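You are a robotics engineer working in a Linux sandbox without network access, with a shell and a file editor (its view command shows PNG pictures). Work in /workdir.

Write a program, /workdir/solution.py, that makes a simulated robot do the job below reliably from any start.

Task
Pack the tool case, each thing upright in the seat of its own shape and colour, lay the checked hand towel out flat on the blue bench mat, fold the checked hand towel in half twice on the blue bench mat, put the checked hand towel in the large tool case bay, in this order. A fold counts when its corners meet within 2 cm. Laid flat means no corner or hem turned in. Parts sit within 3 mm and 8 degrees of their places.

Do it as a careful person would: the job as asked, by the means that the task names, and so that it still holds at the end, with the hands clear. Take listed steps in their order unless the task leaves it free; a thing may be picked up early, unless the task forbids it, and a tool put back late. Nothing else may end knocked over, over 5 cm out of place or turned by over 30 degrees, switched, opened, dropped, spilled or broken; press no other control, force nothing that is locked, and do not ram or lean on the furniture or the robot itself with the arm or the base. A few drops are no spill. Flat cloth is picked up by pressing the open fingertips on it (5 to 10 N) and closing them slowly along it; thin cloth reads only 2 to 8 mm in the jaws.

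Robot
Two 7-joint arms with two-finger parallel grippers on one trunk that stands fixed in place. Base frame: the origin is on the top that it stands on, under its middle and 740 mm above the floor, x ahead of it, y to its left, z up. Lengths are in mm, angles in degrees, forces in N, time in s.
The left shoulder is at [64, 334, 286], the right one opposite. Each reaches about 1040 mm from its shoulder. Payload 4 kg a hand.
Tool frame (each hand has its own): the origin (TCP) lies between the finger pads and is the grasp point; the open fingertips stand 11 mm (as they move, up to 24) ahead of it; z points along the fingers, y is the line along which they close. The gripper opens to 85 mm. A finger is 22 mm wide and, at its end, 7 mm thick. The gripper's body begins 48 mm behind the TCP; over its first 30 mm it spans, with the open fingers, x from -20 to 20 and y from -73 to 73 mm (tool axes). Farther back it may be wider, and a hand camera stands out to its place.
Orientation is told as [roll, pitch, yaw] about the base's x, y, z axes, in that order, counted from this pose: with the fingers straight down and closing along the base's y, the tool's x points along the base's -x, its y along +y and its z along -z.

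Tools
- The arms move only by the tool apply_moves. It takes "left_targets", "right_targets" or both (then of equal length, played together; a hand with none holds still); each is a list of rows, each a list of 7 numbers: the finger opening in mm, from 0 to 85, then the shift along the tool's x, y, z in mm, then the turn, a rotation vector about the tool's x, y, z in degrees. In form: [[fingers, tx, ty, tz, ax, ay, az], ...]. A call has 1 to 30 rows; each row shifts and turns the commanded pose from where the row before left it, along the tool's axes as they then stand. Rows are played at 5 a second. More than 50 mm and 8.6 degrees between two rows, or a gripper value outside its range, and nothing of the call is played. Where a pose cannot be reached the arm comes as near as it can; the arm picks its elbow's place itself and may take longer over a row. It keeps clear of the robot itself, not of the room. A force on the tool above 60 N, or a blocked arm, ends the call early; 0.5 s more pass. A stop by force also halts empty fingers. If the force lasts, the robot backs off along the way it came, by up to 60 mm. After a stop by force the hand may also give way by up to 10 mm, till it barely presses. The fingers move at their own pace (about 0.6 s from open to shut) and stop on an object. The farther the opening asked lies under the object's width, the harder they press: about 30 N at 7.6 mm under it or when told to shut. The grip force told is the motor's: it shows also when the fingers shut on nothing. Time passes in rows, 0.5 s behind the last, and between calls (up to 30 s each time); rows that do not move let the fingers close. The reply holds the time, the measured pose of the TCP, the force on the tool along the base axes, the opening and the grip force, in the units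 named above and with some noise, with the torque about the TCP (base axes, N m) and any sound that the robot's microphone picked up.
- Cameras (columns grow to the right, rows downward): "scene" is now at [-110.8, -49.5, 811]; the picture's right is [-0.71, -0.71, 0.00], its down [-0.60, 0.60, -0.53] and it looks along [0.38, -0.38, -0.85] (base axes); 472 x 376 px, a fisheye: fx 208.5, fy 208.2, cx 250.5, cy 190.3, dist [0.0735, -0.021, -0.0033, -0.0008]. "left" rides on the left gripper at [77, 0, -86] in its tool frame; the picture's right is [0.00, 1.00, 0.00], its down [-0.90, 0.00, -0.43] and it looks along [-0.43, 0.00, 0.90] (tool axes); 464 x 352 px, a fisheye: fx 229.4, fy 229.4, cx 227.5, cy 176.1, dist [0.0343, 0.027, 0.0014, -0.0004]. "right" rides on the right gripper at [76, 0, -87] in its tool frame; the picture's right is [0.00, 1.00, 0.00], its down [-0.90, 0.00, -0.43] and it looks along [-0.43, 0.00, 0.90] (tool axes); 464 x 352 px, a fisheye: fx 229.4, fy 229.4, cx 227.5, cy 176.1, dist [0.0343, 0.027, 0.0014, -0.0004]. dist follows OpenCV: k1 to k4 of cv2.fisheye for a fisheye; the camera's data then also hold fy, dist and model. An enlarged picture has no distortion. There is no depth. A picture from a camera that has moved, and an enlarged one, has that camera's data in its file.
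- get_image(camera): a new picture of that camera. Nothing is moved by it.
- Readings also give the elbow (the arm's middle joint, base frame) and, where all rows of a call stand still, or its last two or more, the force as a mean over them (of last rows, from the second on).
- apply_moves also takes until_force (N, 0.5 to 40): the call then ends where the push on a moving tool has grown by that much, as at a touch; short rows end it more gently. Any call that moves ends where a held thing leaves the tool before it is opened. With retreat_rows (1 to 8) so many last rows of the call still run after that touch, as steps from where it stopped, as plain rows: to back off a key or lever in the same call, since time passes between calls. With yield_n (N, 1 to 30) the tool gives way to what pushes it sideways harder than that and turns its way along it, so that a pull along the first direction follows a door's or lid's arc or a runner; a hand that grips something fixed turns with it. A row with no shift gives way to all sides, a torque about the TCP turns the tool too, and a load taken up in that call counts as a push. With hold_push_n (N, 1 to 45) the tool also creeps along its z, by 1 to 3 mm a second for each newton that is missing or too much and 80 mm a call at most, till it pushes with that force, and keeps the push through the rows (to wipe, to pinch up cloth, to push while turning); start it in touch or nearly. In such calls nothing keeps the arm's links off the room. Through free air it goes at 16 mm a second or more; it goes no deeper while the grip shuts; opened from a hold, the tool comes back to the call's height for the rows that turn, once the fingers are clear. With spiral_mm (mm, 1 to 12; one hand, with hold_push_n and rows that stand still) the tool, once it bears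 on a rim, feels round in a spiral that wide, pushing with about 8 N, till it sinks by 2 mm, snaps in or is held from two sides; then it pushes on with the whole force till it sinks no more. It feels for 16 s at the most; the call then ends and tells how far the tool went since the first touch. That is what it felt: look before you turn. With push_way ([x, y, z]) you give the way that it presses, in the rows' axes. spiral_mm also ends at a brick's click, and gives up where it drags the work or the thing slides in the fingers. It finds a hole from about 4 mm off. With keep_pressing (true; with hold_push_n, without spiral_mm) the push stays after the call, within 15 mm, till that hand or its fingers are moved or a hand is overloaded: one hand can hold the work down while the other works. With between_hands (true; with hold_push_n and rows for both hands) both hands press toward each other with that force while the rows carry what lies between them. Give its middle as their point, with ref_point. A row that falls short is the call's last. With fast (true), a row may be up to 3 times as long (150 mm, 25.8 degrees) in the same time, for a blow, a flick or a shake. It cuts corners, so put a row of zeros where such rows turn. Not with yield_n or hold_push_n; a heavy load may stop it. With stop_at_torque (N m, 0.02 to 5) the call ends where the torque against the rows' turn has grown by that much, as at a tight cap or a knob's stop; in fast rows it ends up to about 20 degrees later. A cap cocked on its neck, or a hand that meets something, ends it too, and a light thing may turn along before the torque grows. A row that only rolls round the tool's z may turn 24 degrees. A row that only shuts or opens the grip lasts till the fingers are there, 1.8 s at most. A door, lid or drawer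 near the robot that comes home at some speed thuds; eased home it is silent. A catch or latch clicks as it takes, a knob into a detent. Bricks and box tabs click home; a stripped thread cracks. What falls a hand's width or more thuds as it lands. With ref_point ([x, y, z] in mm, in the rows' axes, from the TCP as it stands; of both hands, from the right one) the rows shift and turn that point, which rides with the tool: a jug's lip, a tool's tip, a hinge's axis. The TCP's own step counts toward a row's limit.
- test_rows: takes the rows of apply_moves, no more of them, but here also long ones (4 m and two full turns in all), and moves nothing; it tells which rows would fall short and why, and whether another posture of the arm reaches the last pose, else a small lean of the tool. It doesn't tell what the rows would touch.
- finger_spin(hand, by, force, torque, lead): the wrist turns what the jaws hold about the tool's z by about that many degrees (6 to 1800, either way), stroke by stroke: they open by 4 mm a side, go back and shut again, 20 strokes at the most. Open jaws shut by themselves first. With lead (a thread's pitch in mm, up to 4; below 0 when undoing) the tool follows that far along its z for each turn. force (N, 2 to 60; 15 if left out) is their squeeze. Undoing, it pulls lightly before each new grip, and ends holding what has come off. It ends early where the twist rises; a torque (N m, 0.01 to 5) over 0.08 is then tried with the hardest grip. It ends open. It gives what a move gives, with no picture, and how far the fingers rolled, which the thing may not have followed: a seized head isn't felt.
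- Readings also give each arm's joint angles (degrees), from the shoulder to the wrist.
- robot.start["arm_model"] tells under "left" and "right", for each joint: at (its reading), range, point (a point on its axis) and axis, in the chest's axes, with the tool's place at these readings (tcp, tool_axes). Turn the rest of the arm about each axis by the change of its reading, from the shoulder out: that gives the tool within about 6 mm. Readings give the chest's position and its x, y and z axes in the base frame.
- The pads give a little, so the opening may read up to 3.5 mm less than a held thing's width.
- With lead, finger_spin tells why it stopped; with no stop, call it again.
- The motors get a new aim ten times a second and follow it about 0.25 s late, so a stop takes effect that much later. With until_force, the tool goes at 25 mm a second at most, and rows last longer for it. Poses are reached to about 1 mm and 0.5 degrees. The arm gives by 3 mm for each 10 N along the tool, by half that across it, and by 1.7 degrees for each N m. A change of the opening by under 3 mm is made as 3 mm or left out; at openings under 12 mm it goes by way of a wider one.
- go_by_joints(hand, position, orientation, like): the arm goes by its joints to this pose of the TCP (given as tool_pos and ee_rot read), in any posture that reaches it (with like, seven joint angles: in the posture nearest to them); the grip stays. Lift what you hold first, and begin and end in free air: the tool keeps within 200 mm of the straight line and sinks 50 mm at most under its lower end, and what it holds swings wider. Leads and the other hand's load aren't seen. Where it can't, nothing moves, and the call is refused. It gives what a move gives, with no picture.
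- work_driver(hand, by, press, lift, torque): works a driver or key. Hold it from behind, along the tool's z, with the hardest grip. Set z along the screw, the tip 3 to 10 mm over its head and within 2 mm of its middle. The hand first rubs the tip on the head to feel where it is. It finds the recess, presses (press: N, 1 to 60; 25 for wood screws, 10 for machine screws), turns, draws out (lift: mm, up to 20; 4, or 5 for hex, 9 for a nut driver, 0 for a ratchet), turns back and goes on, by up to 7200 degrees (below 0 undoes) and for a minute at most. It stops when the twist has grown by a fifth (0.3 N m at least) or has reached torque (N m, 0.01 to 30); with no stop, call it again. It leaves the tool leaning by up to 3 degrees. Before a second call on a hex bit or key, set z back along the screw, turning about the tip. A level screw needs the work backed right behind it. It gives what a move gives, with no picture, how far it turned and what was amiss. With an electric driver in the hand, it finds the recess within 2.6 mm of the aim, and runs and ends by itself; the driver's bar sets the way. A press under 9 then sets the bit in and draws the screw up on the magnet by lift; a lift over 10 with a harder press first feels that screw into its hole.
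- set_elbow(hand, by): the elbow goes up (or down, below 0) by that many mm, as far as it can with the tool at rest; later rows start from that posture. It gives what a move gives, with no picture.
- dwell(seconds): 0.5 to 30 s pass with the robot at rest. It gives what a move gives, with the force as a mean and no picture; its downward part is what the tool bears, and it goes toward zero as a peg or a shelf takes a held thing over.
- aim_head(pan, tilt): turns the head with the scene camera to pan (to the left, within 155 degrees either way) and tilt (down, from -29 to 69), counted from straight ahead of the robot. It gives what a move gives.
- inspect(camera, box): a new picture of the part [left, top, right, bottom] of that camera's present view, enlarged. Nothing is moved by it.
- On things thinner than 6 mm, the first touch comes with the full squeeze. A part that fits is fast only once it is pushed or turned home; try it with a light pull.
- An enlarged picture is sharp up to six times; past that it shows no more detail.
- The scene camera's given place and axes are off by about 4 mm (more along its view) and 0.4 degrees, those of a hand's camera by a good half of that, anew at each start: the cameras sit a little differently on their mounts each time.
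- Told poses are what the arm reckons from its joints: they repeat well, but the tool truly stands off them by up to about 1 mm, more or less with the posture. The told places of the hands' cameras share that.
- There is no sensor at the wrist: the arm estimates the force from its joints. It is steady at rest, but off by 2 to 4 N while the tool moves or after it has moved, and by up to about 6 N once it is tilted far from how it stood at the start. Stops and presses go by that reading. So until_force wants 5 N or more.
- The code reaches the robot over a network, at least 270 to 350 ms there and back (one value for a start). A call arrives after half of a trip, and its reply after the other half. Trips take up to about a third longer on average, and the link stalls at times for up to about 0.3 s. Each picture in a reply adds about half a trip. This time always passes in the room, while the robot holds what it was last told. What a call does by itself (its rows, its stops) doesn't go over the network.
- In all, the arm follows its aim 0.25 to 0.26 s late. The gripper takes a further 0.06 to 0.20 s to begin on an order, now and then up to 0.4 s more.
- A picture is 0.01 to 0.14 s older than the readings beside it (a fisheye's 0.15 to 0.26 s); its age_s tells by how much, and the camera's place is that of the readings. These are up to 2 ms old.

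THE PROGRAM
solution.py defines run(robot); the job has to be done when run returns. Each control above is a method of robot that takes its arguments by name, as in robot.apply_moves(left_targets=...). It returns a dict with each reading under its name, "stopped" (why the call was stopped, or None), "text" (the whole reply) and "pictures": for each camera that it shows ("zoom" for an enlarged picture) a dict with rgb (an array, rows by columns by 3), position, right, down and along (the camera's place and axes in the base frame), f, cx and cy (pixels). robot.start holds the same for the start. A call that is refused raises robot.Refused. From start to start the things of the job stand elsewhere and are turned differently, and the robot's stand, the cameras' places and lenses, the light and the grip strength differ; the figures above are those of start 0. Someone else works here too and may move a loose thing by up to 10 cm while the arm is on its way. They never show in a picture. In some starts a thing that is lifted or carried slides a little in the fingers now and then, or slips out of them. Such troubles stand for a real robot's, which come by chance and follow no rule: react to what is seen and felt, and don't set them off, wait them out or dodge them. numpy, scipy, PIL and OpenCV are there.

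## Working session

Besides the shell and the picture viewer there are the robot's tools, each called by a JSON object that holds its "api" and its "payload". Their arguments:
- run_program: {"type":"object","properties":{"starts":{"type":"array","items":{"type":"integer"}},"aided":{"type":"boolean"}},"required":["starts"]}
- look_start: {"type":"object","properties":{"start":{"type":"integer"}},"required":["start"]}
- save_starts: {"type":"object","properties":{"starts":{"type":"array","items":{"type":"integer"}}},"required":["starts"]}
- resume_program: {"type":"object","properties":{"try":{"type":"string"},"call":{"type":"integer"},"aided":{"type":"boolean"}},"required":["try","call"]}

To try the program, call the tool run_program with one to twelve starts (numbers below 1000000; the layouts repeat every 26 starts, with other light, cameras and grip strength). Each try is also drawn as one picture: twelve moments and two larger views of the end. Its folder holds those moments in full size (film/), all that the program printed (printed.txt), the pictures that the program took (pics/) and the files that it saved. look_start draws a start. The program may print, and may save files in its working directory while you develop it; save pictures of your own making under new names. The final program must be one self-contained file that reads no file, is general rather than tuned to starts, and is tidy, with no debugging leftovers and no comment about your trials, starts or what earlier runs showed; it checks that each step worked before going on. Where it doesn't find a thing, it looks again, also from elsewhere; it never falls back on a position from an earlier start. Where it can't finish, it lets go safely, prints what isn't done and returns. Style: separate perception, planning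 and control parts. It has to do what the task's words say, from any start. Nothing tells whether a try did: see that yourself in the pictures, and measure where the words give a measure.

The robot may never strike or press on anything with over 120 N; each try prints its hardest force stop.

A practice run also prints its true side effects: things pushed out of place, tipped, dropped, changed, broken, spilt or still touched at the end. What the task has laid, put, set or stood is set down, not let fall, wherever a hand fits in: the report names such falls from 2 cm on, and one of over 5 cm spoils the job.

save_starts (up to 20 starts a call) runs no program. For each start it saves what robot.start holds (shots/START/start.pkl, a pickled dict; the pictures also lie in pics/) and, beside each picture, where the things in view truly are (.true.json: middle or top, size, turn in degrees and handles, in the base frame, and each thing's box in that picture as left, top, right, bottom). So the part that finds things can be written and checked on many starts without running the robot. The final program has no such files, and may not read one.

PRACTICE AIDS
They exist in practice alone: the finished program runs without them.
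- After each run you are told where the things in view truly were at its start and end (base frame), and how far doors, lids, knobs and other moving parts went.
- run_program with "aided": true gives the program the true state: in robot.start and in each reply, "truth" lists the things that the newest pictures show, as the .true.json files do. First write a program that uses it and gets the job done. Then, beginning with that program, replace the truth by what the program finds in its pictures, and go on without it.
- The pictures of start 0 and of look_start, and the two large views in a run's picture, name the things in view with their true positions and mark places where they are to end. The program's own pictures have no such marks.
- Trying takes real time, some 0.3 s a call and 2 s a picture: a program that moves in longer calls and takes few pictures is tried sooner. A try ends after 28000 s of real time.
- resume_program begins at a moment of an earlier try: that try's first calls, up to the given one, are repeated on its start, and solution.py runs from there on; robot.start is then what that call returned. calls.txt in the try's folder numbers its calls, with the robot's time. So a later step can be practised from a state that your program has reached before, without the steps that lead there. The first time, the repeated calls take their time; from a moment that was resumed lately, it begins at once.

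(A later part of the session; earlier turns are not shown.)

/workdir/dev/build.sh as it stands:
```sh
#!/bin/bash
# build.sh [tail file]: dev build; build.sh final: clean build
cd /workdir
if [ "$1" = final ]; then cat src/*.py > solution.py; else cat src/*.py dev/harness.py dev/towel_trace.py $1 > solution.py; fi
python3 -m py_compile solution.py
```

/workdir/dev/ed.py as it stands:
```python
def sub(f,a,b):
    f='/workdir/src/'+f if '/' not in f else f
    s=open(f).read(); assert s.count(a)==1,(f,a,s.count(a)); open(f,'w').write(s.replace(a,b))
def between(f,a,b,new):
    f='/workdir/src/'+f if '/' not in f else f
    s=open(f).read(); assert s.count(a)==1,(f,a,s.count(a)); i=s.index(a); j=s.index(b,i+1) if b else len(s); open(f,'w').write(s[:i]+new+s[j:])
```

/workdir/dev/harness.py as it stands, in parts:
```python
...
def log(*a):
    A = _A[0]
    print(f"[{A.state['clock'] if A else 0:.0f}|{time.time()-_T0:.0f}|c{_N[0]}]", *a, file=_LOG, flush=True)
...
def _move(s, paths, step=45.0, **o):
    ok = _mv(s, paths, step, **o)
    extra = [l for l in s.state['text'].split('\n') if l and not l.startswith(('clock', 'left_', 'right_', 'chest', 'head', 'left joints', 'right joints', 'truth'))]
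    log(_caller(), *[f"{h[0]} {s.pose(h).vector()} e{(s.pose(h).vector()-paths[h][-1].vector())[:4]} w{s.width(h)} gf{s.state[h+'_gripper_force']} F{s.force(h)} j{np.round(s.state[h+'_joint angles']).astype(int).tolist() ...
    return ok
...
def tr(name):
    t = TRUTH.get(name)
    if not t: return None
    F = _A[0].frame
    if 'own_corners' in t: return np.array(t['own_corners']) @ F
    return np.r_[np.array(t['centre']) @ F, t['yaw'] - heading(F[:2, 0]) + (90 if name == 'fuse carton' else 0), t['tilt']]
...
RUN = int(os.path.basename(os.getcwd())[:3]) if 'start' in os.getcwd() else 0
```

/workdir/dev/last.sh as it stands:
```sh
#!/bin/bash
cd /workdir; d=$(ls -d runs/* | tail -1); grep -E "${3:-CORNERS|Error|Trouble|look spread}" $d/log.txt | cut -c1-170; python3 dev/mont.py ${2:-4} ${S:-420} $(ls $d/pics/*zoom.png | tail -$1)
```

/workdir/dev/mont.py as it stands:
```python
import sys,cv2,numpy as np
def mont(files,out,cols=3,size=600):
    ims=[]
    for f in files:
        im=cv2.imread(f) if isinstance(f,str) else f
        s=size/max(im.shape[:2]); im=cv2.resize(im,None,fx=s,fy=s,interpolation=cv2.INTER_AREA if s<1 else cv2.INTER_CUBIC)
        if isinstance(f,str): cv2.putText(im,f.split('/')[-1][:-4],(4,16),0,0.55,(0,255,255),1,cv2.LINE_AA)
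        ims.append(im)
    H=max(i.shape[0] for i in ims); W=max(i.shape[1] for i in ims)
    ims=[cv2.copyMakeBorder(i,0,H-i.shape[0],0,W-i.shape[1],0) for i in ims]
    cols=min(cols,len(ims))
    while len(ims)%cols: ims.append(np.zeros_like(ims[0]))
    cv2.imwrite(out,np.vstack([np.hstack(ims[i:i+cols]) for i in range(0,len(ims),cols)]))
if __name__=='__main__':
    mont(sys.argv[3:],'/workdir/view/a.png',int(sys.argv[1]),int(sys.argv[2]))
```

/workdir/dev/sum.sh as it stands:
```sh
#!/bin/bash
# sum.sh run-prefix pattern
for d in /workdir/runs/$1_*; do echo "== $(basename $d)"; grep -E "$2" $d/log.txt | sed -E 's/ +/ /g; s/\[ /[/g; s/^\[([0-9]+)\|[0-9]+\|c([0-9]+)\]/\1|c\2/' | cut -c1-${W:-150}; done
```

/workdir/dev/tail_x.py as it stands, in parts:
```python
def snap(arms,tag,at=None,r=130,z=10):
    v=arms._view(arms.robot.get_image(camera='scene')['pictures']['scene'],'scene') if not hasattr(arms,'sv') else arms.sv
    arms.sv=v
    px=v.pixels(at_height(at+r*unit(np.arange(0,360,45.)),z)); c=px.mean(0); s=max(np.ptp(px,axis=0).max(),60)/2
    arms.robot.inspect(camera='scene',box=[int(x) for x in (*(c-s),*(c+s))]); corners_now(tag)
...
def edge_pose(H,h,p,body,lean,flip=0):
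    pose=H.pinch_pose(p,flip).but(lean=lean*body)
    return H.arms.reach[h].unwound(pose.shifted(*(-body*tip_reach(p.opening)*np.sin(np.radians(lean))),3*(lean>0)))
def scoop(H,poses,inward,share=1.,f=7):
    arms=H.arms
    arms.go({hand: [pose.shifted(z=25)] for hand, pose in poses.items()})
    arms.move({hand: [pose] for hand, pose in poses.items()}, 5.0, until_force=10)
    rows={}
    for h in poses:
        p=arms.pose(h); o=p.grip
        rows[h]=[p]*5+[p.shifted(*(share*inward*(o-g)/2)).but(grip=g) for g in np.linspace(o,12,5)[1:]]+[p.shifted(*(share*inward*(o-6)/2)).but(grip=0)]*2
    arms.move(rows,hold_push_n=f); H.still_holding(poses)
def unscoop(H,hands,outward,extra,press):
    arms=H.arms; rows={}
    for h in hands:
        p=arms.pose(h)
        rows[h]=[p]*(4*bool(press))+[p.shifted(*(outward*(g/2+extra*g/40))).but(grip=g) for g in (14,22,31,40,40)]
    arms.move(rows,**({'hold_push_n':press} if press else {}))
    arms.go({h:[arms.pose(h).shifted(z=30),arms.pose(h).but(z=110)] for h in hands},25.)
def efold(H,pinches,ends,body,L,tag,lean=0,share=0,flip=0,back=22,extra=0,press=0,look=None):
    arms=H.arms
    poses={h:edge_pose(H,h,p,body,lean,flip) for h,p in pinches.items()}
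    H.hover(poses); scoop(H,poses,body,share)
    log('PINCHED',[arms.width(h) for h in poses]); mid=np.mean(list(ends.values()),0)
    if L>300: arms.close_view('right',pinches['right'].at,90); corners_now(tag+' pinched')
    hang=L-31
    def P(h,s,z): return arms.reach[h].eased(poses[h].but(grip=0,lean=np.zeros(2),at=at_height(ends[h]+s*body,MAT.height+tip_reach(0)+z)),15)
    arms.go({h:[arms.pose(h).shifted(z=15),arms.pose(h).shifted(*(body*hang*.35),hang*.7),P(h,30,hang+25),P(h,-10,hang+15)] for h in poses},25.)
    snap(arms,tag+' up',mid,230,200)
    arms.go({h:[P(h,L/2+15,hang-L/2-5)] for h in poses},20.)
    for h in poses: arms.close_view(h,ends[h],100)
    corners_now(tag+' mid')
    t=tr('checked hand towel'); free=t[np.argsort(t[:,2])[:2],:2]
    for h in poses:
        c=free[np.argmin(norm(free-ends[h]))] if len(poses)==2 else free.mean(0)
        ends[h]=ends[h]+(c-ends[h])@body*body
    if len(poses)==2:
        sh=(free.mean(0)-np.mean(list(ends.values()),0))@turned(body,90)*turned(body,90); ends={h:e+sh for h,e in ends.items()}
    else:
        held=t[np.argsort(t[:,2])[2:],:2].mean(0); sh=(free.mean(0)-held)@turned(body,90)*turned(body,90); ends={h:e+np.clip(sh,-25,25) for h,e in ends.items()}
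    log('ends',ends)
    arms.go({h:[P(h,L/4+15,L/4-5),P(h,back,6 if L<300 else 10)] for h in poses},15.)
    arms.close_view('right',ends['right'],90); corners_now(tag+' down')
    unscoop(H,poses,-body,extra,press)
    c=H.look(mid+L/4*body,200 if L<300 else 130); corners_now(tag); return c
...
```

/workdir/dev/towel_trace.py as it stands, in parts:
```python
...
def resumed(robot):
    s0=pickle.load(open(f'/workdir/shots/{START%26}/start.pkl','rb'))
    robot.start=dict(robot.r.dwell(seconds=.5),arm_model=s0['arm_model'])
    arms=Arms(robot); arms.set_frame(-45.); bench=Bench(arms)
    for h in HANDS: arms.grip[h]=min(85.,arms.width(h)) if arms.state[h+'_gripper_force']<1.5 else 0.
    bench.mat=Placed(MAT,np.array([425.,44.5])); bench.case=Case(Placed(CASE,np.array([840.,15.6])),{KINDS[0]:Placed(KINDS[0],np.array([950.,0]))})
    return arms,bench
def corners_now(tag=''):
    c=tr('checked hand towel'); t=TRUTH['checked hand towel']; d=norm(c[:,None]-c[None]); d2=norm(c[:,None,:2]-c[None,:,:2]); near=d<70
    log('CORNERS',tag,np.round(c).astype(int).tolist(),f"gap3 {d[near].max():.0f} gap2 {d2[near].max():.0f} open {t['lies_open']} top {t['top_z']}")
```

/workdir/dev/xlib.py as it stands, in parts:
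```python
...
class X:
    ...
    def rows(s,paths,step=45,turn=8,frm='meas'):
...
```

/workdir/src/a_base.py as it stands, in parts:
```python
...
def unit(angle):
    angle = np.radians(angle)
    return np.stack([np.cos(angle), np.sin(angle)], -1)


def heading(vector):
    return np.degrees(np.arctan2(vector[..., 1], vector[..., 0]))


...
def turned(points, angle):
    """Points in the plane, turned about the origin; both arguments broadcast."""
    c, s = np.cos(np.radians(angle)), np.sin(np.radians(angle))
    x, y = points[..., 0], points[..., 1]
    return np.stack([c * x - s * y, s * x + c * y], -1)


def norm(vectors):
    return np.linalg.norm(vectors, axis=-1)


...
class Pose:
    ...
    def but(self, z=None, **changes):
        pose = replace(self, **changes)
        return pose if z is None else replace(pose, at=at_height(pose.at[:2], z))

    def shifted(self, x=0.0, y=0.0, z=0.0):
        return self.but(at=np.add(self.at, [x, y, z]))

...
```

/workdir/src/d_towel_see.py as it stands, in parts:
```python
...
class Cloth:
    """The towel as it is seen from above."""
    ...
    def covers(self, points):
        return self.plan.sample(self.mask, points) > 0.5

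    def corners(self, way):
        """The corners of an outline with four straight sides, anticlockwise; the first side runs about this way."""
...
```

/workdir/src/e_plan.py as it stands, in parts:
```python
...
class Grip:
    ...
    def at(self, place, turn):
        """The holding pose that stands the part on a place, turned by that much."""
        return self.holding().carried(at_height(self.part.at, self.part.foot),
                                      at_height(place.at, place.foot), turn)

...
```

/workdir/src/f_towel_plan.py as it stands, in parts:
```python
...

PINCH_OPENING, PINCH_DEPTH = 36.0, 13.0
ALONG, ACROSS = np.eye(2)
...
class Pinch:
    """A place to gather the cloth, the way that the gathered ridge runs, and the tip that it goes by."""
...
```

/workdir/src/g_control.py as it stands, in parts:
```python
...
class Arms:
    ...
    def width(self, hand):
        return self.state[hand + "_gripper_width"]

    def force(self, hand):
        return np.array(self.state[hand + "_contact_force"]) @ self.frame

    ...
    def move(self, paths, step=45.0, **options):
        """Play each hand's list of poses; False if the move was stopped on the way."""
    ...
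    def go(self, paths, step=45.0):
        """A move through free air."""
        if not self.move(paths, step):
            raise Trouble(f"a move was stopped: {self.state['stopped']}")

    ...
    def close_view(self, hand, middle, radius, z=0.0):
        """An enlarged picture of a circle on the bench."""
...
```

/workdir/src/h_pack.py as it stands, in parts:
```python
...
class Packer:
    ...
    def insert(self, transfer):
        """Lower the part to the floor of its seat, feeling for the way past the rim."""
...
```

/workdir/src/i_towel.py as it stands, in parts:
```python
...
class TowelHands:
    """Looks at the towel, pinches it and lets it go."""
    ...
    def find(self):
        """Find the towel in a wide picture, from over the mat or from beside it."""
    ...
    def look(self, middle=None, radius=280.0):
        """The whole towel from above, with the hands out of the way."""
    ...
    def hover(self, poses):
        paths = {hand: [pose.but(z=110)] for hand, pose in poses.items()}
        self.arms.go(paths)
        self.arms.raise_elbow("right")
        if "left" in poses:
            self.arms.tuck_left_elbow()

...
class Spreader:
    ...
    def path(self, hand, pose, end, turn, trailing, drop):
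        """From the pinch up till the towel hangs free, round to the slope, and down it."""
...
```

```bash
cd /workdir; for r in 030 031; do W=170 dev/sum.sh $r "CORNERS|Error|Trouble|look spread|PINCHED|ends"; done; python3 dev/mont.py 7 280 $(ls runs/030*/pics/*zoom.png | tail -10) $(ls runs/031*/pics/*zoom.png | tail -10)
```

```text
== 030_start2
157|c7 look spread 0.98 flat True rect [420.5 61.1 394.3 277.3 1.8]
157|c7 CORNERS flat [[612, 202, 4], [614, -67, 15], [233, -63, 5], [217, 180, 4]] gap3 0 gap2 0 open 0.97 top 20.0
 raise Trouble("the fingers hold no cloth")
<run_path>.Trouble: the fingers hold no cloth
== 031_start2
157|c7 look spread 0.98 flat True rect [420.5 61.1 394.4 277.3 1.8]
157|c7 CORNERS flat [[612, 202, 4], [614, -67, 15], [233, -63, 5], [217, 180, 4]] gap3 0 gap2 0 open 0.97 top 20.0
 raise Trouble("the fingers hold no cloth")
<run_path>.Trouble: the fingers hold no cloth
```

View /workdir/view/a.png

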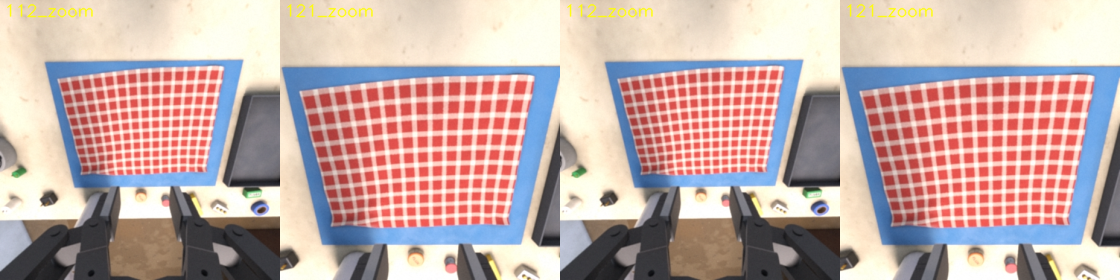

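```bash
cd /workdir && tail -25 runs/030_start2/log.txt | grep -vE "File|\^|~|raise" | sed -E 's/ +/ /g; s/\[ /[/g' | cut -c1-420
```

```text
 [610.6 -69.3]
 [610.8 207.6]
 [218.9 185.2]]
[161|8|c8] hover<efold l [239.9 173.2 110.2 183.3 -0.1 -0.1 36. ] e[0.2 -0.2 0.2 0. ] w36.5 gf0.0 F[-1.1 -0.1 -0.9] j[59, 32, 1, 104, -1, 45, -16] el228 r [591.4 193. 108.6 183.5 0. -0.6 36. ] e[-0.2 -0.4 -1.4 0.2] w36.0 gf0.1 F[-0.9 0.1 -0.7] j[7, 38, 2, 92, -2, 51, -46] el9 
[163|9|c9] elbow tuck [59. 32. 1. 104. -1. 45. -16.] [73. 33. 22. 104. -17. 46. -1.] [239.9 173.2 110.2 183.4 -0.1 -0.3 36. ]
[164|9|c10] scoop<efold l [240.1 173.7 52.4 183.4 0.1 0.2 36. ] e[0.4 0.3 -0.3 0.1] w36.5 gf0.1 F[-0.7 -1.6 0.4] j[71, 39, 19, 107, -20, 38, 1] el163 r [591.6 193.7 52.8 183.2 -0.2 0.2 36. ] e[0. 0.2 0.1 -0.1] w36.0 gf0.0 F[0.4 0. -1.2] j[7, 43, 2, 95, -2, 42, -45] el29 
[166|11|c11] scoop<efold l [238.6 173.5 28.1 182.9 -0.1 -0.2 36. ] e[-1. 0.1 0.4 -0.4] w36.5 gf0.0 F[0. -0.7 -0.2] j[70, 42, 17, 108, -21, 34, 3] el164 r [591.6 193.6 27.8 183.2 0.2 0. 36. ] e[-0. 0.1 0.1 -0.1] w36.0 gf0.1 F[-0.2 0.9 0.6] j[7, 45, 2, 96, -2, 39, -45] el42 
[175|31|c12] scoop<efold l [240.3 172.3 28.6 183.1 0.3 -0.4 0. ] e[1.7 -1.1 0.5 0.2] w0.8 gf2.0 F[0.6 -0.8 7.1] j[70, 41, 17, 108, -21, 34, 3] el164 r [593.3 194.5 28.7 183.3 0.4 0.2 0. ] e[1.8 0.9 0.9 0.1] w4.5 gf3.7 F[-0.8 -1.7 7. ] j[7, 45, 2, 96, -2, 39, -45] el41 
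[175|31|c12] Traceback (most recent call last):
 try: (globals().get('dev') or _run)(Spy(robot))
 c=efold(H,{'left':Pinch(a+20*al+13*bo,heading(al)+180),'right':Pinch(b-20*al+13*bo,heading(al)+180)},{'left':np.array([425-d,180]),'right':np.array([425+d,180])},-ACROSS,271,'fold1',extra=8*(1-k),press=4*k)
 H.hover(poses); scoop(H,poses,body,share)
 arms.move(rows,hold_push_n=f); H.still_holding(poses)
<run_path>.Trouble: the fingers hold no cloth

[175|31|c12] end, cpu 0.810941544
```

```bash
cd /workdir && cat > dev/x1.py <<'EOF'
def tipview(arms,h,tag):
    p=arms.pose(h); arms.close_view(h,p.at[:2],34,12.); log('TIP',tag,'z',round(p.at[2],1),'w',arms.width(h),'gf',arms.state[h+'_gripper_force'],'F',arms.force(h),np.round(tr('checked hand towel')[:,:2]).astype(int).tolist())
def dev(robot):
    arms,bench=resumed(robot); H=TowelHands(bench); h='right'
    c=H.look(np.array([425.,60]),210)
    for u,lean,share,step in [(560,0,0,0),(470,0,0,1),(390,4,1,1)]:
        c=H.look(np.array([425.,60]),210); o=c.outline; v=o[(abs(o[:,0]-u)<5),1].max(); body=-ACROSS
        pose=edge_pose(H,h,Pinch(np.array([u,v-13]),180),body,lean)
        arms.go({h:[pose.shifted(z=60),pose.shifted(z=20)]}); arms.move({h:[pose]},5.,until_force=10); p=arms.pose(h)
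        arms.move({h:[p]*5},hold_push_n=7,keep_pressing=True); tipview(arms,h,'pressed'); p=arms.pose(h)
        if step:
            for g in (27,18):
                arms.move({h:[p.shifted(*(share*body*(36-g)/2)).but(grip=g)]},hold_push_n=7,keep_pressing=True); tipview(arms,h,f'g{g}')
        else:
            arms.move({h:[p.but(grip=18)]},hold_push_n=7,keep_pressing=True); tipview(arms,h,f'g18')
        arms.move({h:[p.shifted(*(share*body*15)).but(grip=0)]*3},hold_push_n=7); tipview(arms,h,'shut')
        p=arms.pose(h); arms.go({h:[p.shifted(z=25)]}); tipview(arms,h,'lifted')
        arms.go({h:[p.shifted(z=3)]}); unscoop(H,[h],-body,5,0)
EOF
cat dev/xfold.py dev/x1.py > dev/tail_x.py; dev/build.sh dev/tail_x.py
```

```text
(no output)
```

{"api": "resume_program", "payload": {"try": "021_start2", "call": 88, "aided": true}}

```text
start 2: the program ran to its end; ended at 240 s after 71 calls; force stops 0; side effects: kit towel is still touched; picture: runs/032_start2/film.png
truly, at the start (base frame, mm): solder reel middle [227.0, -470.0, 15.0], turned -146.0 degrees; signal finder middle [272.0, -550.0, 17.0], turned 72.0 degrees; flux tin middle [182.0, -400.0, 11.0], turned -103.0 degrees; aerial splitter middle [335.0, -629.0, 14.0], turned -76.0 degrees; fuse carton middle [445.0, -650.0, 12.0], turned -127.0 degrees; tape roll middle [431.0, -732.0, 10.0], turned -99.0 degrees; meter battery middle [526.0, -777.0, 9.0], turned -133.0 degrees; power adaptor middle [566.0, -833.0, 23.0], turned -47.0 degrees; checked hand towel middle [669.0, -272.0, 19.0], its own corners [[649.0, -323.0, 1.0], [561.0, -227.0, 2.0], [594.0, -211.0, 1.0], [771.0, -286.0, 1.0]], 21% lying open; blue bench mat top [332.0, -269.0, 3.0], turned -45.0 degrees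; large tool case bay top [552.0, -530.0, 5.0], turned -45.0 degrees
truly, at the end (base frame, mm): solder reel middle [227.0, -470.0, 15.0], turned -146.0 degrees; flux tin middle [182.0, -400.0, 11.0], turned -103.0 degrees; aerial splitter middle [335.0, -629.0, 14.0], turned -76.0 degrees; fuse carton middle [445.0, -650.0, 12.0], turned -127.0 degrees; tape roll middle [431.0, -732.0, 10.0], turned -99.0 degrees; power adaptor middle [566.0, -833.0, 23.0], turned -47.0 degrees; checked hand towel middle [358.0, -243.0, 6.0], its own corners [[591.0, -250.0, 3.0], [423.0, -465.0, 17.0], [125.0, -225.0, 4.0], [304.0, -22.0, 4.0]], 90% lying open; blue bench mat top [332.0, -269.0, 3.0], turned -45.0 degrees; lamp starter middle [-7.0, -78.0, 17.0], turned -45.0 degrees; phone charger middle [-35.0, -191.0, 24.0], turned -30.0 degrees
Traceback (most recent call last):
  File "solution.py", line 1698, in run
    try: (globals().get('dev') or _run)(Spy(robot))
         ~~~~~~~~~~~~~~~~~~~~~~~~~~~~~~^^^^^^^^^^^^
  File "solution.py", line 1795, in dev
    p=arms.pose(h); arms.go({h:[p.shifted(z=25)]}); tipview(arms,h,'lifted')
                    ~~~~~~~^^^^^^^^^^^^^^^^^^^^^^^
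  File "solution.py", line 1067, in go
    raise Trouble(f"a move was stopped: {self.state['stopped']}")
<run_path>.Trouble: a move was stopped: stopped in row 1 (right hand): the held thing left the tool; the commanded pose is now the measured one
```

```bash
cd /workdir; S=320 dev/last.sh 17 6 "TIP|Error|Trouble"
```

```text
[168|16|c15] TIP pressed z 26.7 w 36.5 gf 0.8 F [-0.1 -1.2  7.1] [[612, 202], [614, -67], [233, -63], [217, 180]]
[171|23|c18] TIP g18 z 28.4 w 17.5 gf 2.0 F [-2.  -1.7  7.8] [[597, 211], [619, -61], [234, -64], [218, 181]]
[174|29|c21] TIP shut z 28.1 w 2.8 gf 8.4 F [-0.6 -4.   7.9] [[595, 204], [626, -47], [240, -74], [220, 183]]
[177|34|c24] TIP lifted z 49.8 w 2.8 gf 7.3 F [-0.4  0.4 -1.2] [[597, 201], [629, -40], [240, -75], [221, 184]]
[196|58|c36] TIP pressed z 26.8 w 35.5 gf 1.7 F [ 0.7 -1.3  6.2] [[591, 225], [630, -37], [240, -75], [221, 184]]
[199|67|c39] TIP g27 z 27.6 w 27.5 gf 2.2 F [-1.1 -3.2  7.8] [[593, 225], [630, -37], [240, -75], [221, 184]]
[203|73|c42] TIP g18 z 28.1 w 18.5 gf 1.5 F [-0.6 -3.9  7.5] [[597, 226], [629, -38], [245, -75], [220, 185]]
[206|79|c45] TIP shut z 28.4 w 2.8 gf 6.7 F [ 0.2 -3.3  6.6] [[597, 236], [627, -33], [251, -73], [220, 190]]
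[209|84|c48] TIP lifted z 50.5 w 2.8 gf 7.2 F [-0.2 -1.5 -3.1] [[591, 239], [628, -30], [252, -72], [223, 194]]
[228|103|c60] TIP pressed z 25.7 w 36.0 gf 2.8 F [-1.3 -0.6  7.2] [[598, 238], [628, -30], [252, -72], [221, 193]]
[231|111|c63] TIP g27 z 26.6 w 29.2 gf 7.5 F [-0.3  8.2  5.4] [[599, 238], [628, -30], [252, -71], [220, 194]]
[235|117|c66] TIP g18 z 26.9 w 27.2 gf 19.0 F [-1.6 21.8  5.6] [[600, 239], [628, -30], [252, -69], [220, 196]]
[238|124|c69] TIP shut z 26.5 w 30.8 gf 21.4 F [-3.9 30.2  2.5] [[600, 239], [628, -30], [252, -69], [220, 196]]
    raise Trouble(f"a move was stopped: {self.state['stopped']}")
<run_path>.Trouble: a move was stopped: stopped in row 1 (right hand): the held thing left the tool; the commanded pose is now the measured one
```

View /workdir/view/a.png

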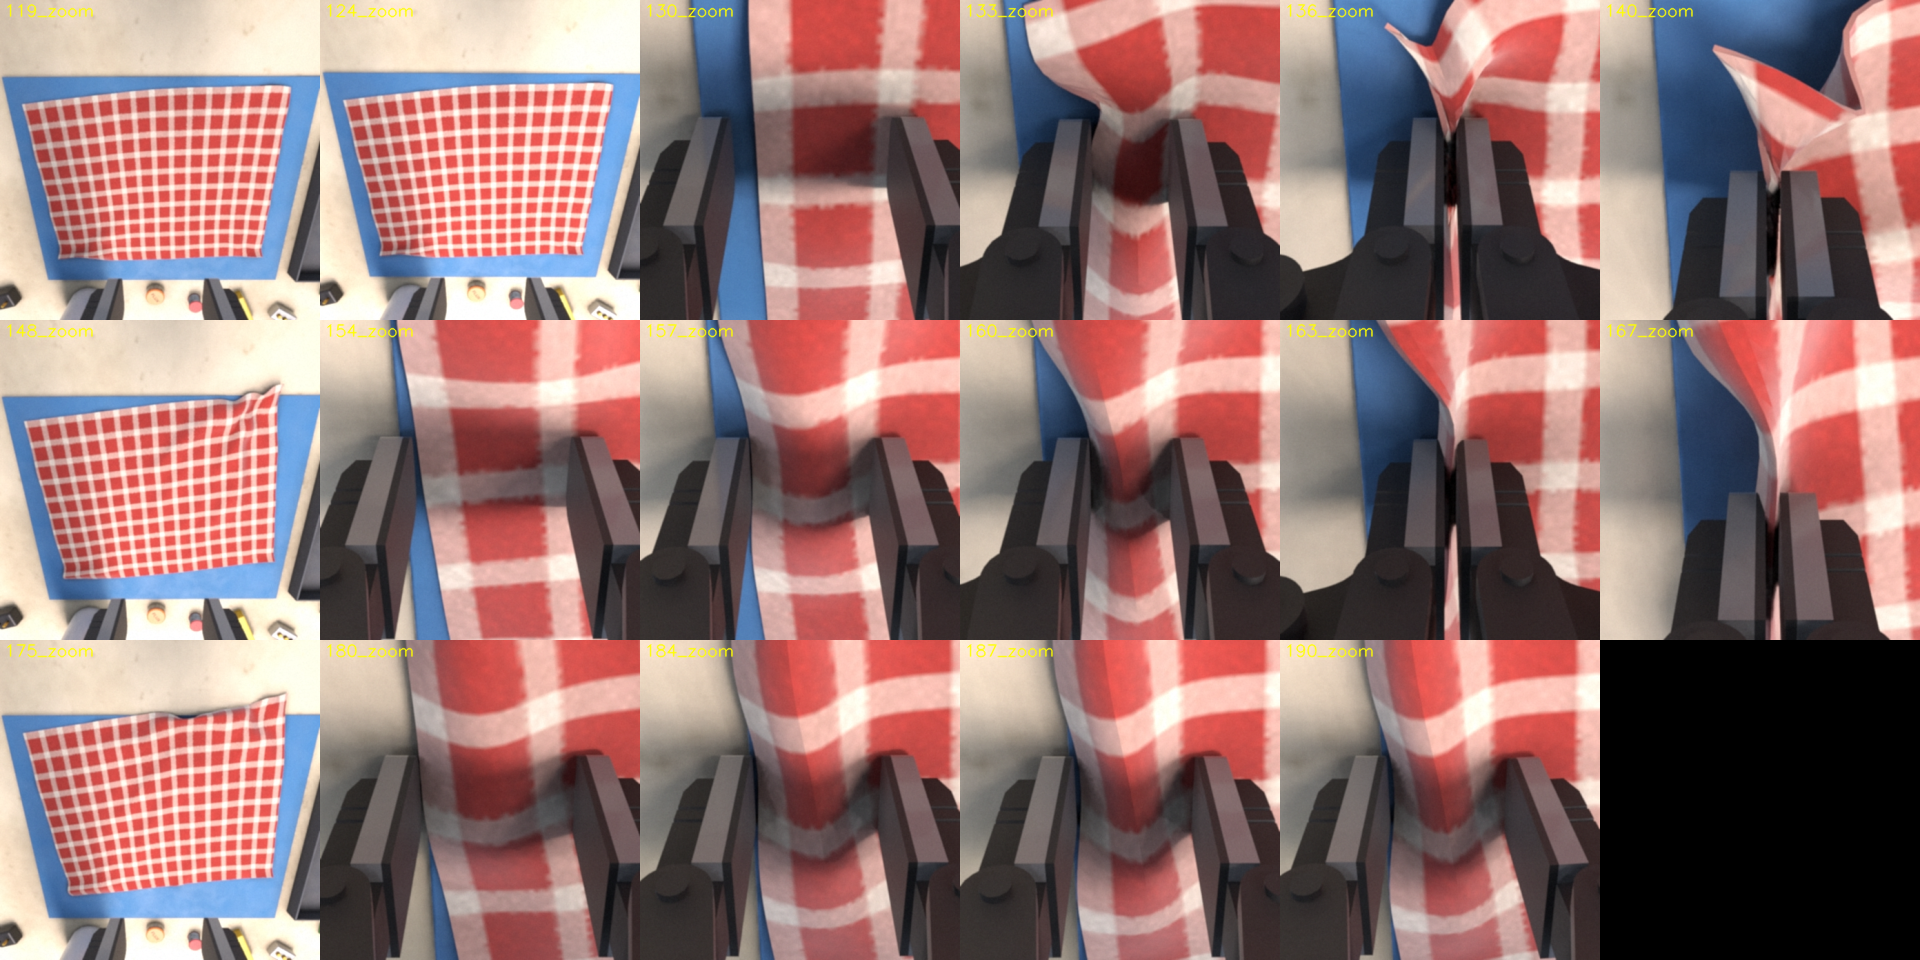

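```bash
cd /workdir && for r in 028 029 032; do grep -hoE "^\[[0-9]+\|[0-9]+\|c[0-9]+\] [a-z<]+ |[lr] \[[^]]* 0\. *\] e\[[^]]*\] w[0-9.]+ gf[0-9.]+" runs/${r}_start2/log.txt | grep -oE "w[0-9.]+ gf[0-9.]+" | tr '\n' ';'; echo; done; grep -h "gf" runs/032_start2/log.txt | grep -E "c(16|19|22)\]" | cut -c1-600
```

```text
w2.5 gf22.4;w2.0 gf22.5;w2.5 gf22.4;w2.0 gf22.5;w2.5 gf22.9;w2.0 gf22.5;w2.5 gf22.9;w2.0 gf22.7;w2.5 gf8.1;w2.5 gf7.4;w2.5 gf7.5;w2.5 gf7.4;
w4.0 gf22.5;w3.5 gf22.8;w3.5 gf23.0;w3.5 gf22.9;w2.0 gf22.4;w2.0 gf22.8;w10.5 gf19.8;w8.8 gf16.7;w8.8 gf16.3;w12.0 gf22.5;w11.2 gf20.9;w11.2 gf20.8;w7.2 gf17.7;w3.5 gf8.8;w3.5 gf9.0;w10.5 gf20.8;w4.0 gf5.7;w4.0 gf5.7;w4.0 gf7.5;w2.0 gf3.3;w2.0 gf3.3;
w2.8 gf8.2;w2.8 gf7.7;w2.8 gf8.3;w2.8 gf7.0;w2.8 gf6.8;w2.8 gf6.9;w30.8 gf21.5;w2.5 gf23.0;
[170|19|c16] <module><_run_code r [561.2 188.7  28.4 180.   -0.   -0.3  18. ] e[ 0.8 -1.4  1.7 -0.1] w17.5 gf2.5 F[-1.9 -1.6  8. ] j[9, 44, 2, 100, -2, 37, -51] el41 
[173|26|c19] <module><_run_code r [560.4 190.7  28.1 180.4   0.3  -0.4   0. ] e[0.  0.6 1.4 0.3] w2.8 gf8.2 F[-0.7 -4.1  7.9] j[10, 44, 2, 100, -2, 37, -52] el43 
[176|31|c22] <module><_run_code r [559.4 190.4  49.8 180.4   0.2  -0.3   0. ] e[-1.  -0.3 -3.4  0. ] w2.8 gf7.7 F[-0.4  0.6 -1.3] j[10, 41, 2, 100, -2, 40, -51] el33 
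```

```bash
cd /workdir && python3 - <<'EOF'
import sys; sys.path.insert(0,'dev')
from ed import *
sub('f_towel_plan.py','36.0, 13.0','40.0, 15.5')
f='/workdir/dev/xfold.py'
sub(f,"""        rows[h]=[p]*5+[p.shifted(*(share*inward*(o-g)/2)).but(grip=g) for g in np.linspace(o,12,5)[1:]]+[p.shifted(*(share*inward*(o-6)/2)).but(grip=0)]*2
""","""        rows[h]=[p]*5+[p.shifted(*(share*inward*(o-g)/2)).but(grip=g) for g in np.linspace(o,20,4)[1:] if share]+[p.shifted(*(share*inward*(o-6)/2)).but(grip=0)]*3
""")
sub(f,"    H.hover(poses); scoop(H,poses,body,share)\n","""    H.hover(poses)
    for h,p in pinches.items():
        c=Cloth.find(arms.close_view(h,p.at,60),p.at,150,H.bench.mat,5. if L<300 else 7.); d=np.arange(-40,20,.5); on=c.covers(p.at+np.outer(d,body))
        sh=(d[np.argmax(on)]+PINCH_DEPTH)*body; log('edge shift',sh); poses[h]=poses[h].shifted(*sh)
    scoop(H,poses,body,share)
""")
sub(f,"hang=L-31","hang=L-37")
EOF
cat > dev/x1.py <<'EOF'
def dev(robot):
    arms,bench=resumed(robot); H=TowelHands(bench)
    try: arms.robot.go_by_joints(hand='left',position=arms.state['left_tool_pos'],orientation=arms.state['left_ee_rot'],like=[40,0,20,108,0,78,8])
    except Exception as e: log('Trouble',e)
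    c=H.look(np.array([425.,60]),210); corners_now('flat'); q=c.corners(ALONG); log(q)
    a,b=q[3],q[2]; al=unit(heading(b-a)); bo=turned(al,-90); k=RUN%2; i=(20,11)[k]; d=norm(b-a)/2-i
    c=efold(H,{'left':Pinch(a+i*al+13*bo,heading(al)+180),'right':Pinch(b-i*al+13*bo,heading(al)+180)},{'left':np.array([425-d,180]),'right':np.array([425+d,180])},-ACROSS,271,'fold1',back=26,extra=8*(1-k),press=4*k)
    q=c.corners(ALONG); log(q); a,b=q[1],q[2]; al=unit(heading(b-a)); bo=turned(al,90)
    c=efold(H,{'right':Pinch((a+b)/2+13*bo,heading(al))},{'right':np.array([590,70])},-ALONG,393,'fold2',5,k,180,back=26,extra=8*(1-k),press=4*k)
EOF
cat dev/xfold.py dev/x1.py > dev/tail_x.py; dev/build.sh dev/tail_x.py
```

```text
(no output)
```

{"api": "resume_program", "payload": {"try": "021_start2", "call": 88, "aided": true}}

```text
start 2: the program ran to its end; ended at 247 s after 59 calls; force stops 0; side effects: none; picture: runs/033_start2/film.png
truly, at the start (base frame, mm): solder reel middle [227.0, -470.0, 15.0], turned -146.0 degrees; signal finder middle [272.0, -550.0, 17.0], turned 72.0 degrees; flux tin middle [182.0, -400.0, 11.0], turned -103.0 degrees; aerial splitter middle [335.0, -629.0, 14.0], turned -76.0 degrees; fuse carton middle [445.0, -650.0, 12.0], turned -127.0 degrees; tape roll middle [431.0, -732.0, 10.0], turned -99.0 degrees; meter battery middle [526.0, -777.0, 9.0], turned -133.0 degrees; power adaptor middle [566.0, -833.0, 23.0], turned -47.0 degrees; checked hand towel middle [669.0, -272.0, 19.0], its own corners [[649.0, -323.0, 1.0], [561.0, -227.0, 2.0], [594.0, -211.0, 1.0], [771.0, -286.0, 1.0]], 21% lying open; blue bench mat top [332.0, -269.0, 3.0], turned -45.0 degrees; large tool case bay top [552.0, -530.0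, 5.0], turned -45.0 degrees
truly, at the end (base frame, mm): solder reel middle [227.0, -470.0, 15.0], turned -146.0 degrees; signal finder middle [272.0, -550.0, 17.0], turned 72.0 degrees; flux tin middle [182.0, -400.0, 11.0], turned -103.0 degrees; aerial splitter middle [335.0, -629.0, 14.0], turned -76.0 degrees; fuse carton middle [445.0, -650.0, 12.0], turned -127.0 degrees; tape roll middle [431.0, -732.0, 10.0], turned -99.0 degrees; meter battery middle [526.0, -777.0, 9.0], turned -133.0 degrees; checked hand towel middle [379.0, -348.0, 19.0], its own corners [[435.0, -249.0, 4.0], [369.0, -357.0, 8.0], [419.0, -314.0, 4.0], [438.0, -335.0, 6.0]], 25% lying open; blue bench mat top [332.0, -269.0, 3.0], turned -45.0 degrees; large tool case bay top [552.0, -530.0, 5.0], turned -45.0 degrees
```

{"api": "resume_program", "payload": {"try": "021_start2", "call": 88, "aided": true}}

```text
start 2: the program ran to its end; ended at 241 s after 59 calls; force stops 0; side effects: none; picture: runs/034_start2/film.png
truly, at the start (base frame, mm): solder reel middle [227.0, -470.0, 15.0], turned -146.0 degrees; signal finder middle [272.0, -550.0, 17.0], turned 72.0 degrees; flux tin middle [182.0, -400.0, 11.0], turned -103.0 degrees; aerial splitter middle [335.0, -629.0, 14.0], turned -76.0 degrees; fuse carton middle [445.0, -650.0, 12.0], turned -127.0 degrees; tape roll middle [431.0, -732.0, 10.0], turned -99.0 degrees; meter battery middle [526.0, -777.0, 9.0], turned -133.0 degrees; power adaptor middle [566.0, -833.0, 23.0], turned -47.0 degrees; checked hand towel middle [669.0, -272.0, 19.0], its own corners [[649.0, -323.0, 1.0], [561.0, -227.0, 2.0], [594.0, -211.0, 1.0], [771.0, -286.0, 1.0]], 21% lying open; blue bench mat top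 [332.0, -269.0, 3.0], turned -45.0 degrees; large tool case bay top [552.0, -530.0, 5.0], turned -45.0 degrees
truly, at the end (base frame, mm): solder reel middle [227.0, -470.0, 15.0], turned -146.0 degrees; signal finder middle [272.0, -550.0, 17.0], turned 72.0 degrees; flux tin middle [182.0, -400.0, 11.0], turned -103.0 degrees; aerial splitter middle [335.0, -629.0, 14.0], turned -76.0 degrees; fuse carton middle [445.0, -650.0, 12.0], turned -127.0 degrees; tape roll middle [431.0, -732.0, 10.0], turned -99.0 degrees; meter battery middle [526.0, -777.0, 9.0], turned -133.0 degrees; checked hand towel middle [378.0, -320.0, 12.0], its own corners [[415.0, -251.0, 4.0], [394.0, -279.0, 22.0], [441.0, -279.0, 8.0], [461.0, -298.0, 4.0]], 24% lying open; blue bench mat top [332.0, -269.0, 3.0], turned -45.0 degrees; large tool case bay top [552.0, -530.0, 5.0], turned -45.0 degrees
```

```bash
cd /workdir; for r in 033 034; do W=170 dev/sum.sh $r "CORNERS|Error|Trouble|look spread|PINCHED|ends|edge sh"; done; python3 dev/mont.py 7 280 $(ls runs/033*/pics/*zoom.png | tail -n +5) $(ls runs/034*/pics/*zoom.png | tail -n +5)
```

```text
== 033_start2
157|c7 look spread 0.98 flat True rect [420.5 61.1 394.3 277.3 1.8]
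157|c7 CORNERS flat [[612, 202, 4], [614, -67, 15], [233, -63, 5], [217, 180, 4]] gap3 0 gap2 0 open 0.97 top 20.0
166|c13 edge shift [-0. -7.5]
168|c15 edge shift [-0. -8.5]
179|c18 PINCHED [2.5, 3.5]
183|c21 CORNERS fold1 up [[618, 191, 247], [620, 180, 13], [229, 194, 9], [228, 191, 247]] gap3 0 gap2 0 open 0.1 top 268.0
190|c26 CORNERS fold1 mid [[619, 30, 96], [617, 181, 4], [231, 194, 14], [228, 29, 95]] gap3 0 gap2 0 open 0.63 top 117.0
190|c26 ends {'left': array([238.3, 193.7]), 'right': array([608.8, 181. ])}
195|c29 CORNERS fold1 down [[616, 156, 8], [616, 182, 4], [226, 197, 15], [228, 167, 9]] gap3 30 gap2 30 open 0.48 top 29.0
207|c36 look spread 0.48 flat False rect [425.9 133. 408. 140.2 -0.4]
207|c36 CORNERS fold1 [[617, 185, 6], [614, 180, 4], [228, 199, 14], [230, 169, 6]] gap3 32 gap2 30 open 0.48 top 24.0
212|c39 edge shift [-3.5 -0. ]
218|c42 PINCHED [3.5]
219|c44 CORNERS fold2 pinched [[612, 163, 8], [608, 158, 5], [228, 199, 14], [230, 169, 6]] gap3 32 gap2 30 open 0.45 top 32.0
225|c46 CORNERS fold2 up [[586, 112, 368], [590, -15, 208], [518, 74, 7], [548, 73, 6]] gap3 30 gap2 30 open 0.15 top 378.0
231|c49 CORNERS fold2 mid [[380, 119, 129], [501, 3, 27], [518, 74, 4], [547, 73, 6]] gap3 29 gap2 29 open 0.25 top 165.0
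231|c49 ends {'right': array([532.1, 82.4])}
236|c52 CORNERS fold2 down [[486, 132, 4], [513, 8, 8], [518, 74, 4], [547, 73, 6]] gap3 66 gap2 66 open 0.25 top 84.0
246|c58 look spread 0.25 flat False rect [521.7 25.2 218.8 167. -20.7]
246|c58 CORNERS fold2 [[484, 132, 4], [513, 8, 8], [518, 74, 4], [547, 73, 6]] gap3 67 gap2 67 open 0.25 top 82.0
== 034_start2
157|c7 look spread 0.98 flat True rect [420.5 61.1 394.3 277.3 1.8]
157|c7 CORNERS flat [[612, 202, 4], [614, -67, 15], [233, -63, 5], [217, 180, 4]] gap3 0 gap2 0 open 0.97 top 20.0
166|c13 edge shift [-0. -7.5]
168|c15 edge shift [-0. -7.5]
174|c18 PINCHED [2.5, 2.5]
178|c21 CORNERS fold1 up [[605, 199, 239], [614, 161, 24], [233, 194, 13], [232, 190, 247]] gap3 0 gap2 0 open 0.11 top 265.0
185|c26 CORNERS fold1 mid [[606, 39, 87], [622, 190, 4], [236, 187, 16], [233, 29, 96]] gap3 0 gap2 0 open 0.64 top 114.0
185|c26 ends {'left': array([252.7, 186.7]), 'right': array([605.1, 190.2])}
190|c29 CORNERS fold1 down [[611, 174, 4], [624, 195, 4], [235, 185, 16], [236, 160, 9]] gap3 26 gap2 25 open 0.5 top 27.0
202|c36 look spread 0.51 flat False rect [428.8 121.6 406.6 142.7 0.8]
202|c36 CORNERS fold1 [[619, 195, 12], [622, 197, 4], [236, 190, 10], [243, 175, 6]] gap3 16 gap2 16 open 0.5 top 23.0
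207|c39 edge shift [-2.5 -0. ]
213|c42 PINCHED [12.5]
214|c44 CORNERS fold2 pinched [[622, 190, 11], [623, 193, 4], [236, 188, 11], [243, 174, 6]] gap3 17 gap2 16 open 0.49 top 24.0
220|c46 CORNERS fold2 up [[579, 131, 334], [625, 89, 194], [502, 116, 8], [531, 117, 4]] gap3 29 gap2 29 open 0.16 top 375.0
226|c49 CORNERS fold2 mid [[366, 134, 125], [470, 88, 23], [502, 116, 8], [530, 116, 4]] gap3 70 gap2 67 open 0.24 top 161.0
226|c49 ends {'right': array([516.2, 74.9])}
232|c52 CORNERS fold2 down [[474, 102, 4], [476, 84, 14], [506, 115, 9], [532, 116, 4]] gap3 65 gap2 64 open 0.24 top 52.0
240|c58 look spread 0.25 flat False rect [485.9 43.3 221.7 152.8 -9.2]
240|c58 CORNERS fold2 [[471, 116, 4], [476, 81, 22], [509, 115, 8], [537, 115, 4]] gap3 66 gap2 66 open 0.24 top 48.0
```

View /workdir/view/a.png

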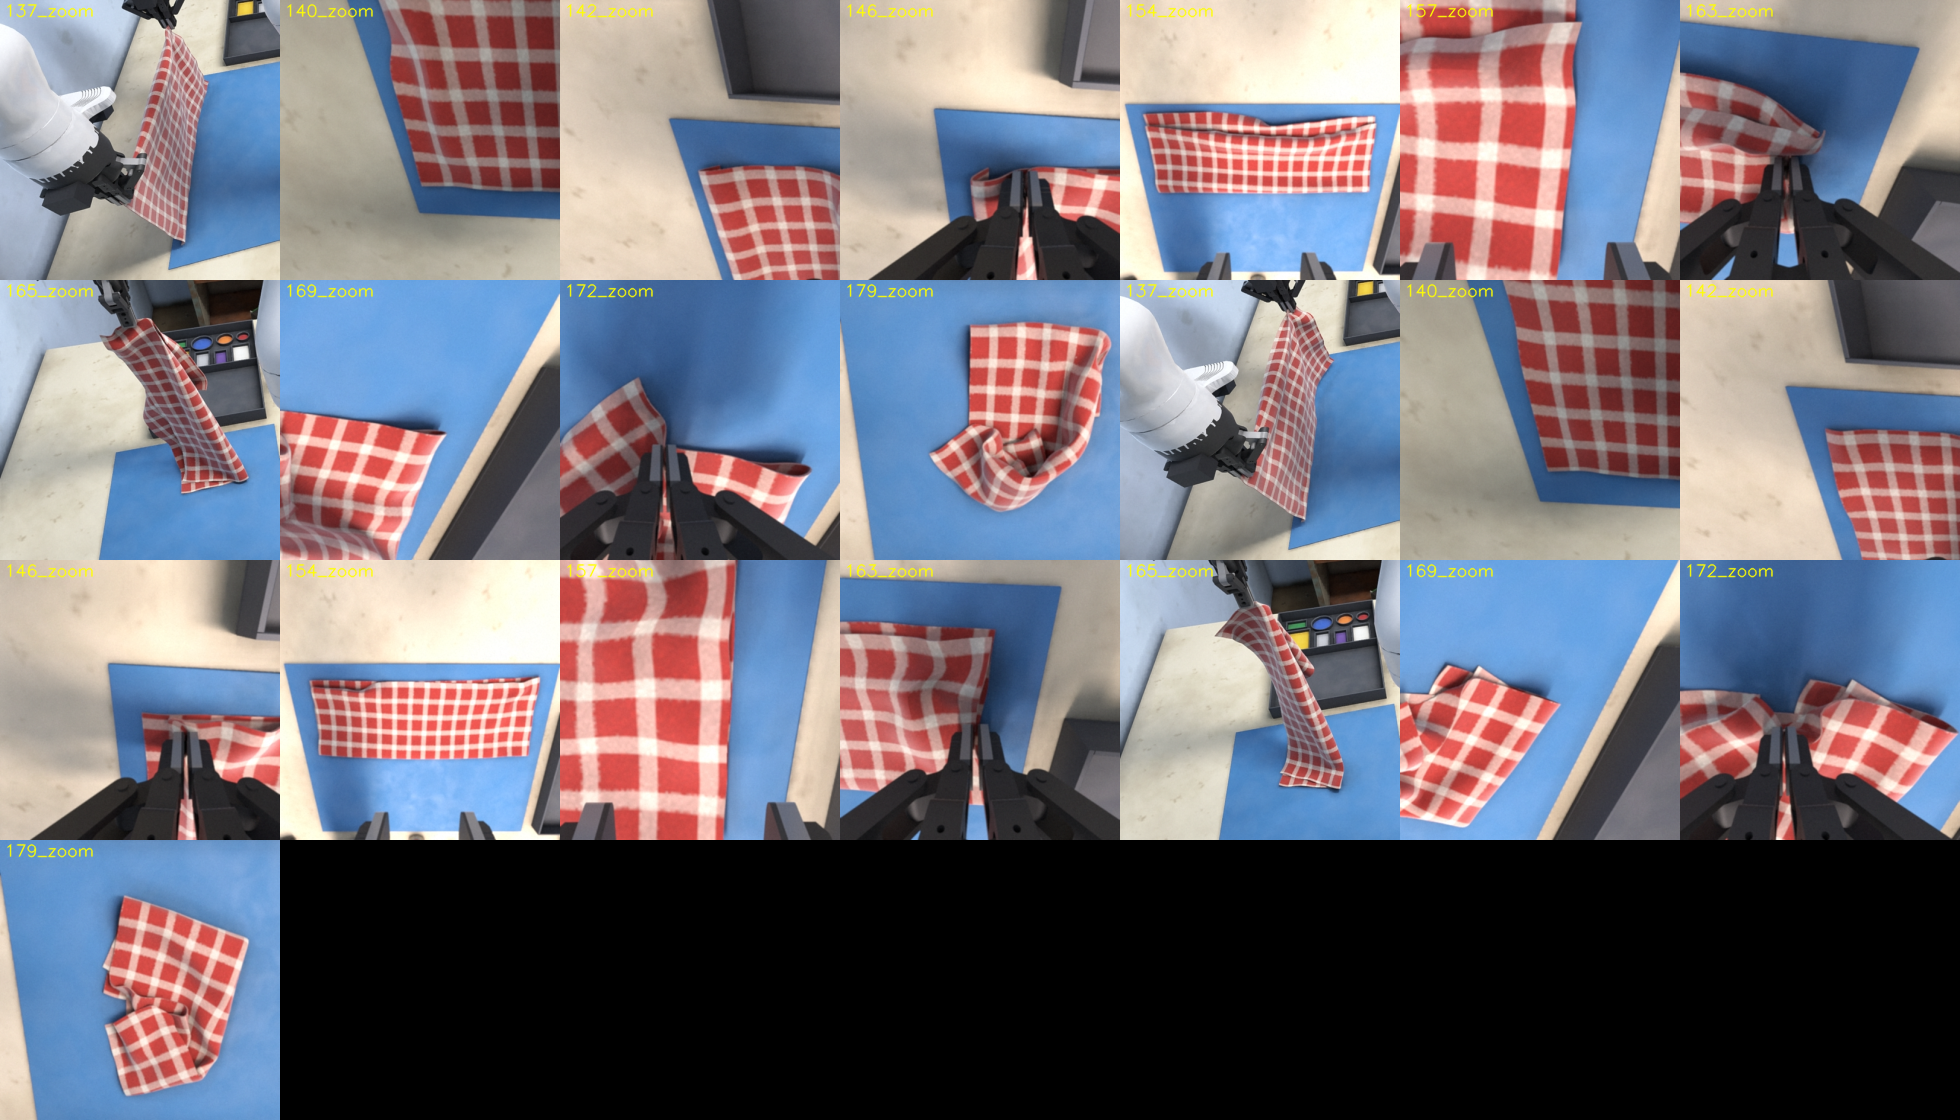

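```bash
cd /workdir && grep -n "inspect" runs/034_start2/calls.txt | tail -7 | cut -c1-50 | tr '\n' ';'; cat > dev/x1.py <<'EOF'
def tipview(arms,h,tag,r=40):
    p=arms.pose(h); arms.close_view(h,p.at[:2],r,p.at[2]-22); log('TIP',tag,'z',round(p.at[2],1),'w',arms.width(h),'gf',arms.state[h+'_gripper_force'],'F',arms.force(h),np.round(tr('checked hand towel')[:2]).astype(int).tolist())
def dev(robot):
    arms,bench=resumed(robot); H=TowelHands(bench); h='right'
    o,out,lean,f=[(40,4,0,7),(60,4,4,7),(40,4,9,10),(60,20,4,14)][RUN%4]
    at=np.array([610.,172]); body=-ALONG
    pose=edge_pose(H,h,Pinch(at,270,None,o),body,lean); H.hover({h:pose})
    c=Cloth.find(arms.close_view(h,at,60),at,150,H.bench.mat,7.); d=np.arange(-40,20,.5); on=c.covers(at+np.outer(d,body))
    pose=pose.shifted(*((d[np.argmax(on)]+o/2-out)*body))
    arms.go({h:[pose.shifted(z=20)]}); arms.move({h:[pose]},5.,until_force=10); p=arms.pose(h)
    arms.move({h:[p]*5},hold_push_n=f,keep_pressing=True); tipview(arms,h,'pressed'); p=arms.pose(h)
    arms.move({h:[p.but(grip=22)]},hold_push_n=f,keep_pressing=True); tipview(arms,h,f'g22')
    arms.move({h:[p.but(grip=0)]*3},hold_push_n=f); tipview(arms,h,'shut')
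    p=arms.pose(h); arms.move({h:[p.shifted(-10,z=30)]},15.); tipview(arms,h,'lifted')
    arms.move({h:[p.shifted(-60,z=120)]},25.); snap(arms,'up',np.array([540.,140]),130,60)
EOF
cat dev/xfold.py dev/x1.py > dev/tail_x.py; dev/build.sh dev/tail_x.py
```

```text
125:125 202.6 s inspect;128:128 206.9 s inspect;133:133 214.8 s inspect;135:135 220.5 s inspect;138:138 226.4 s inspect;141:141 231.9 s inspect;147:147 240.7 s inspect;
```

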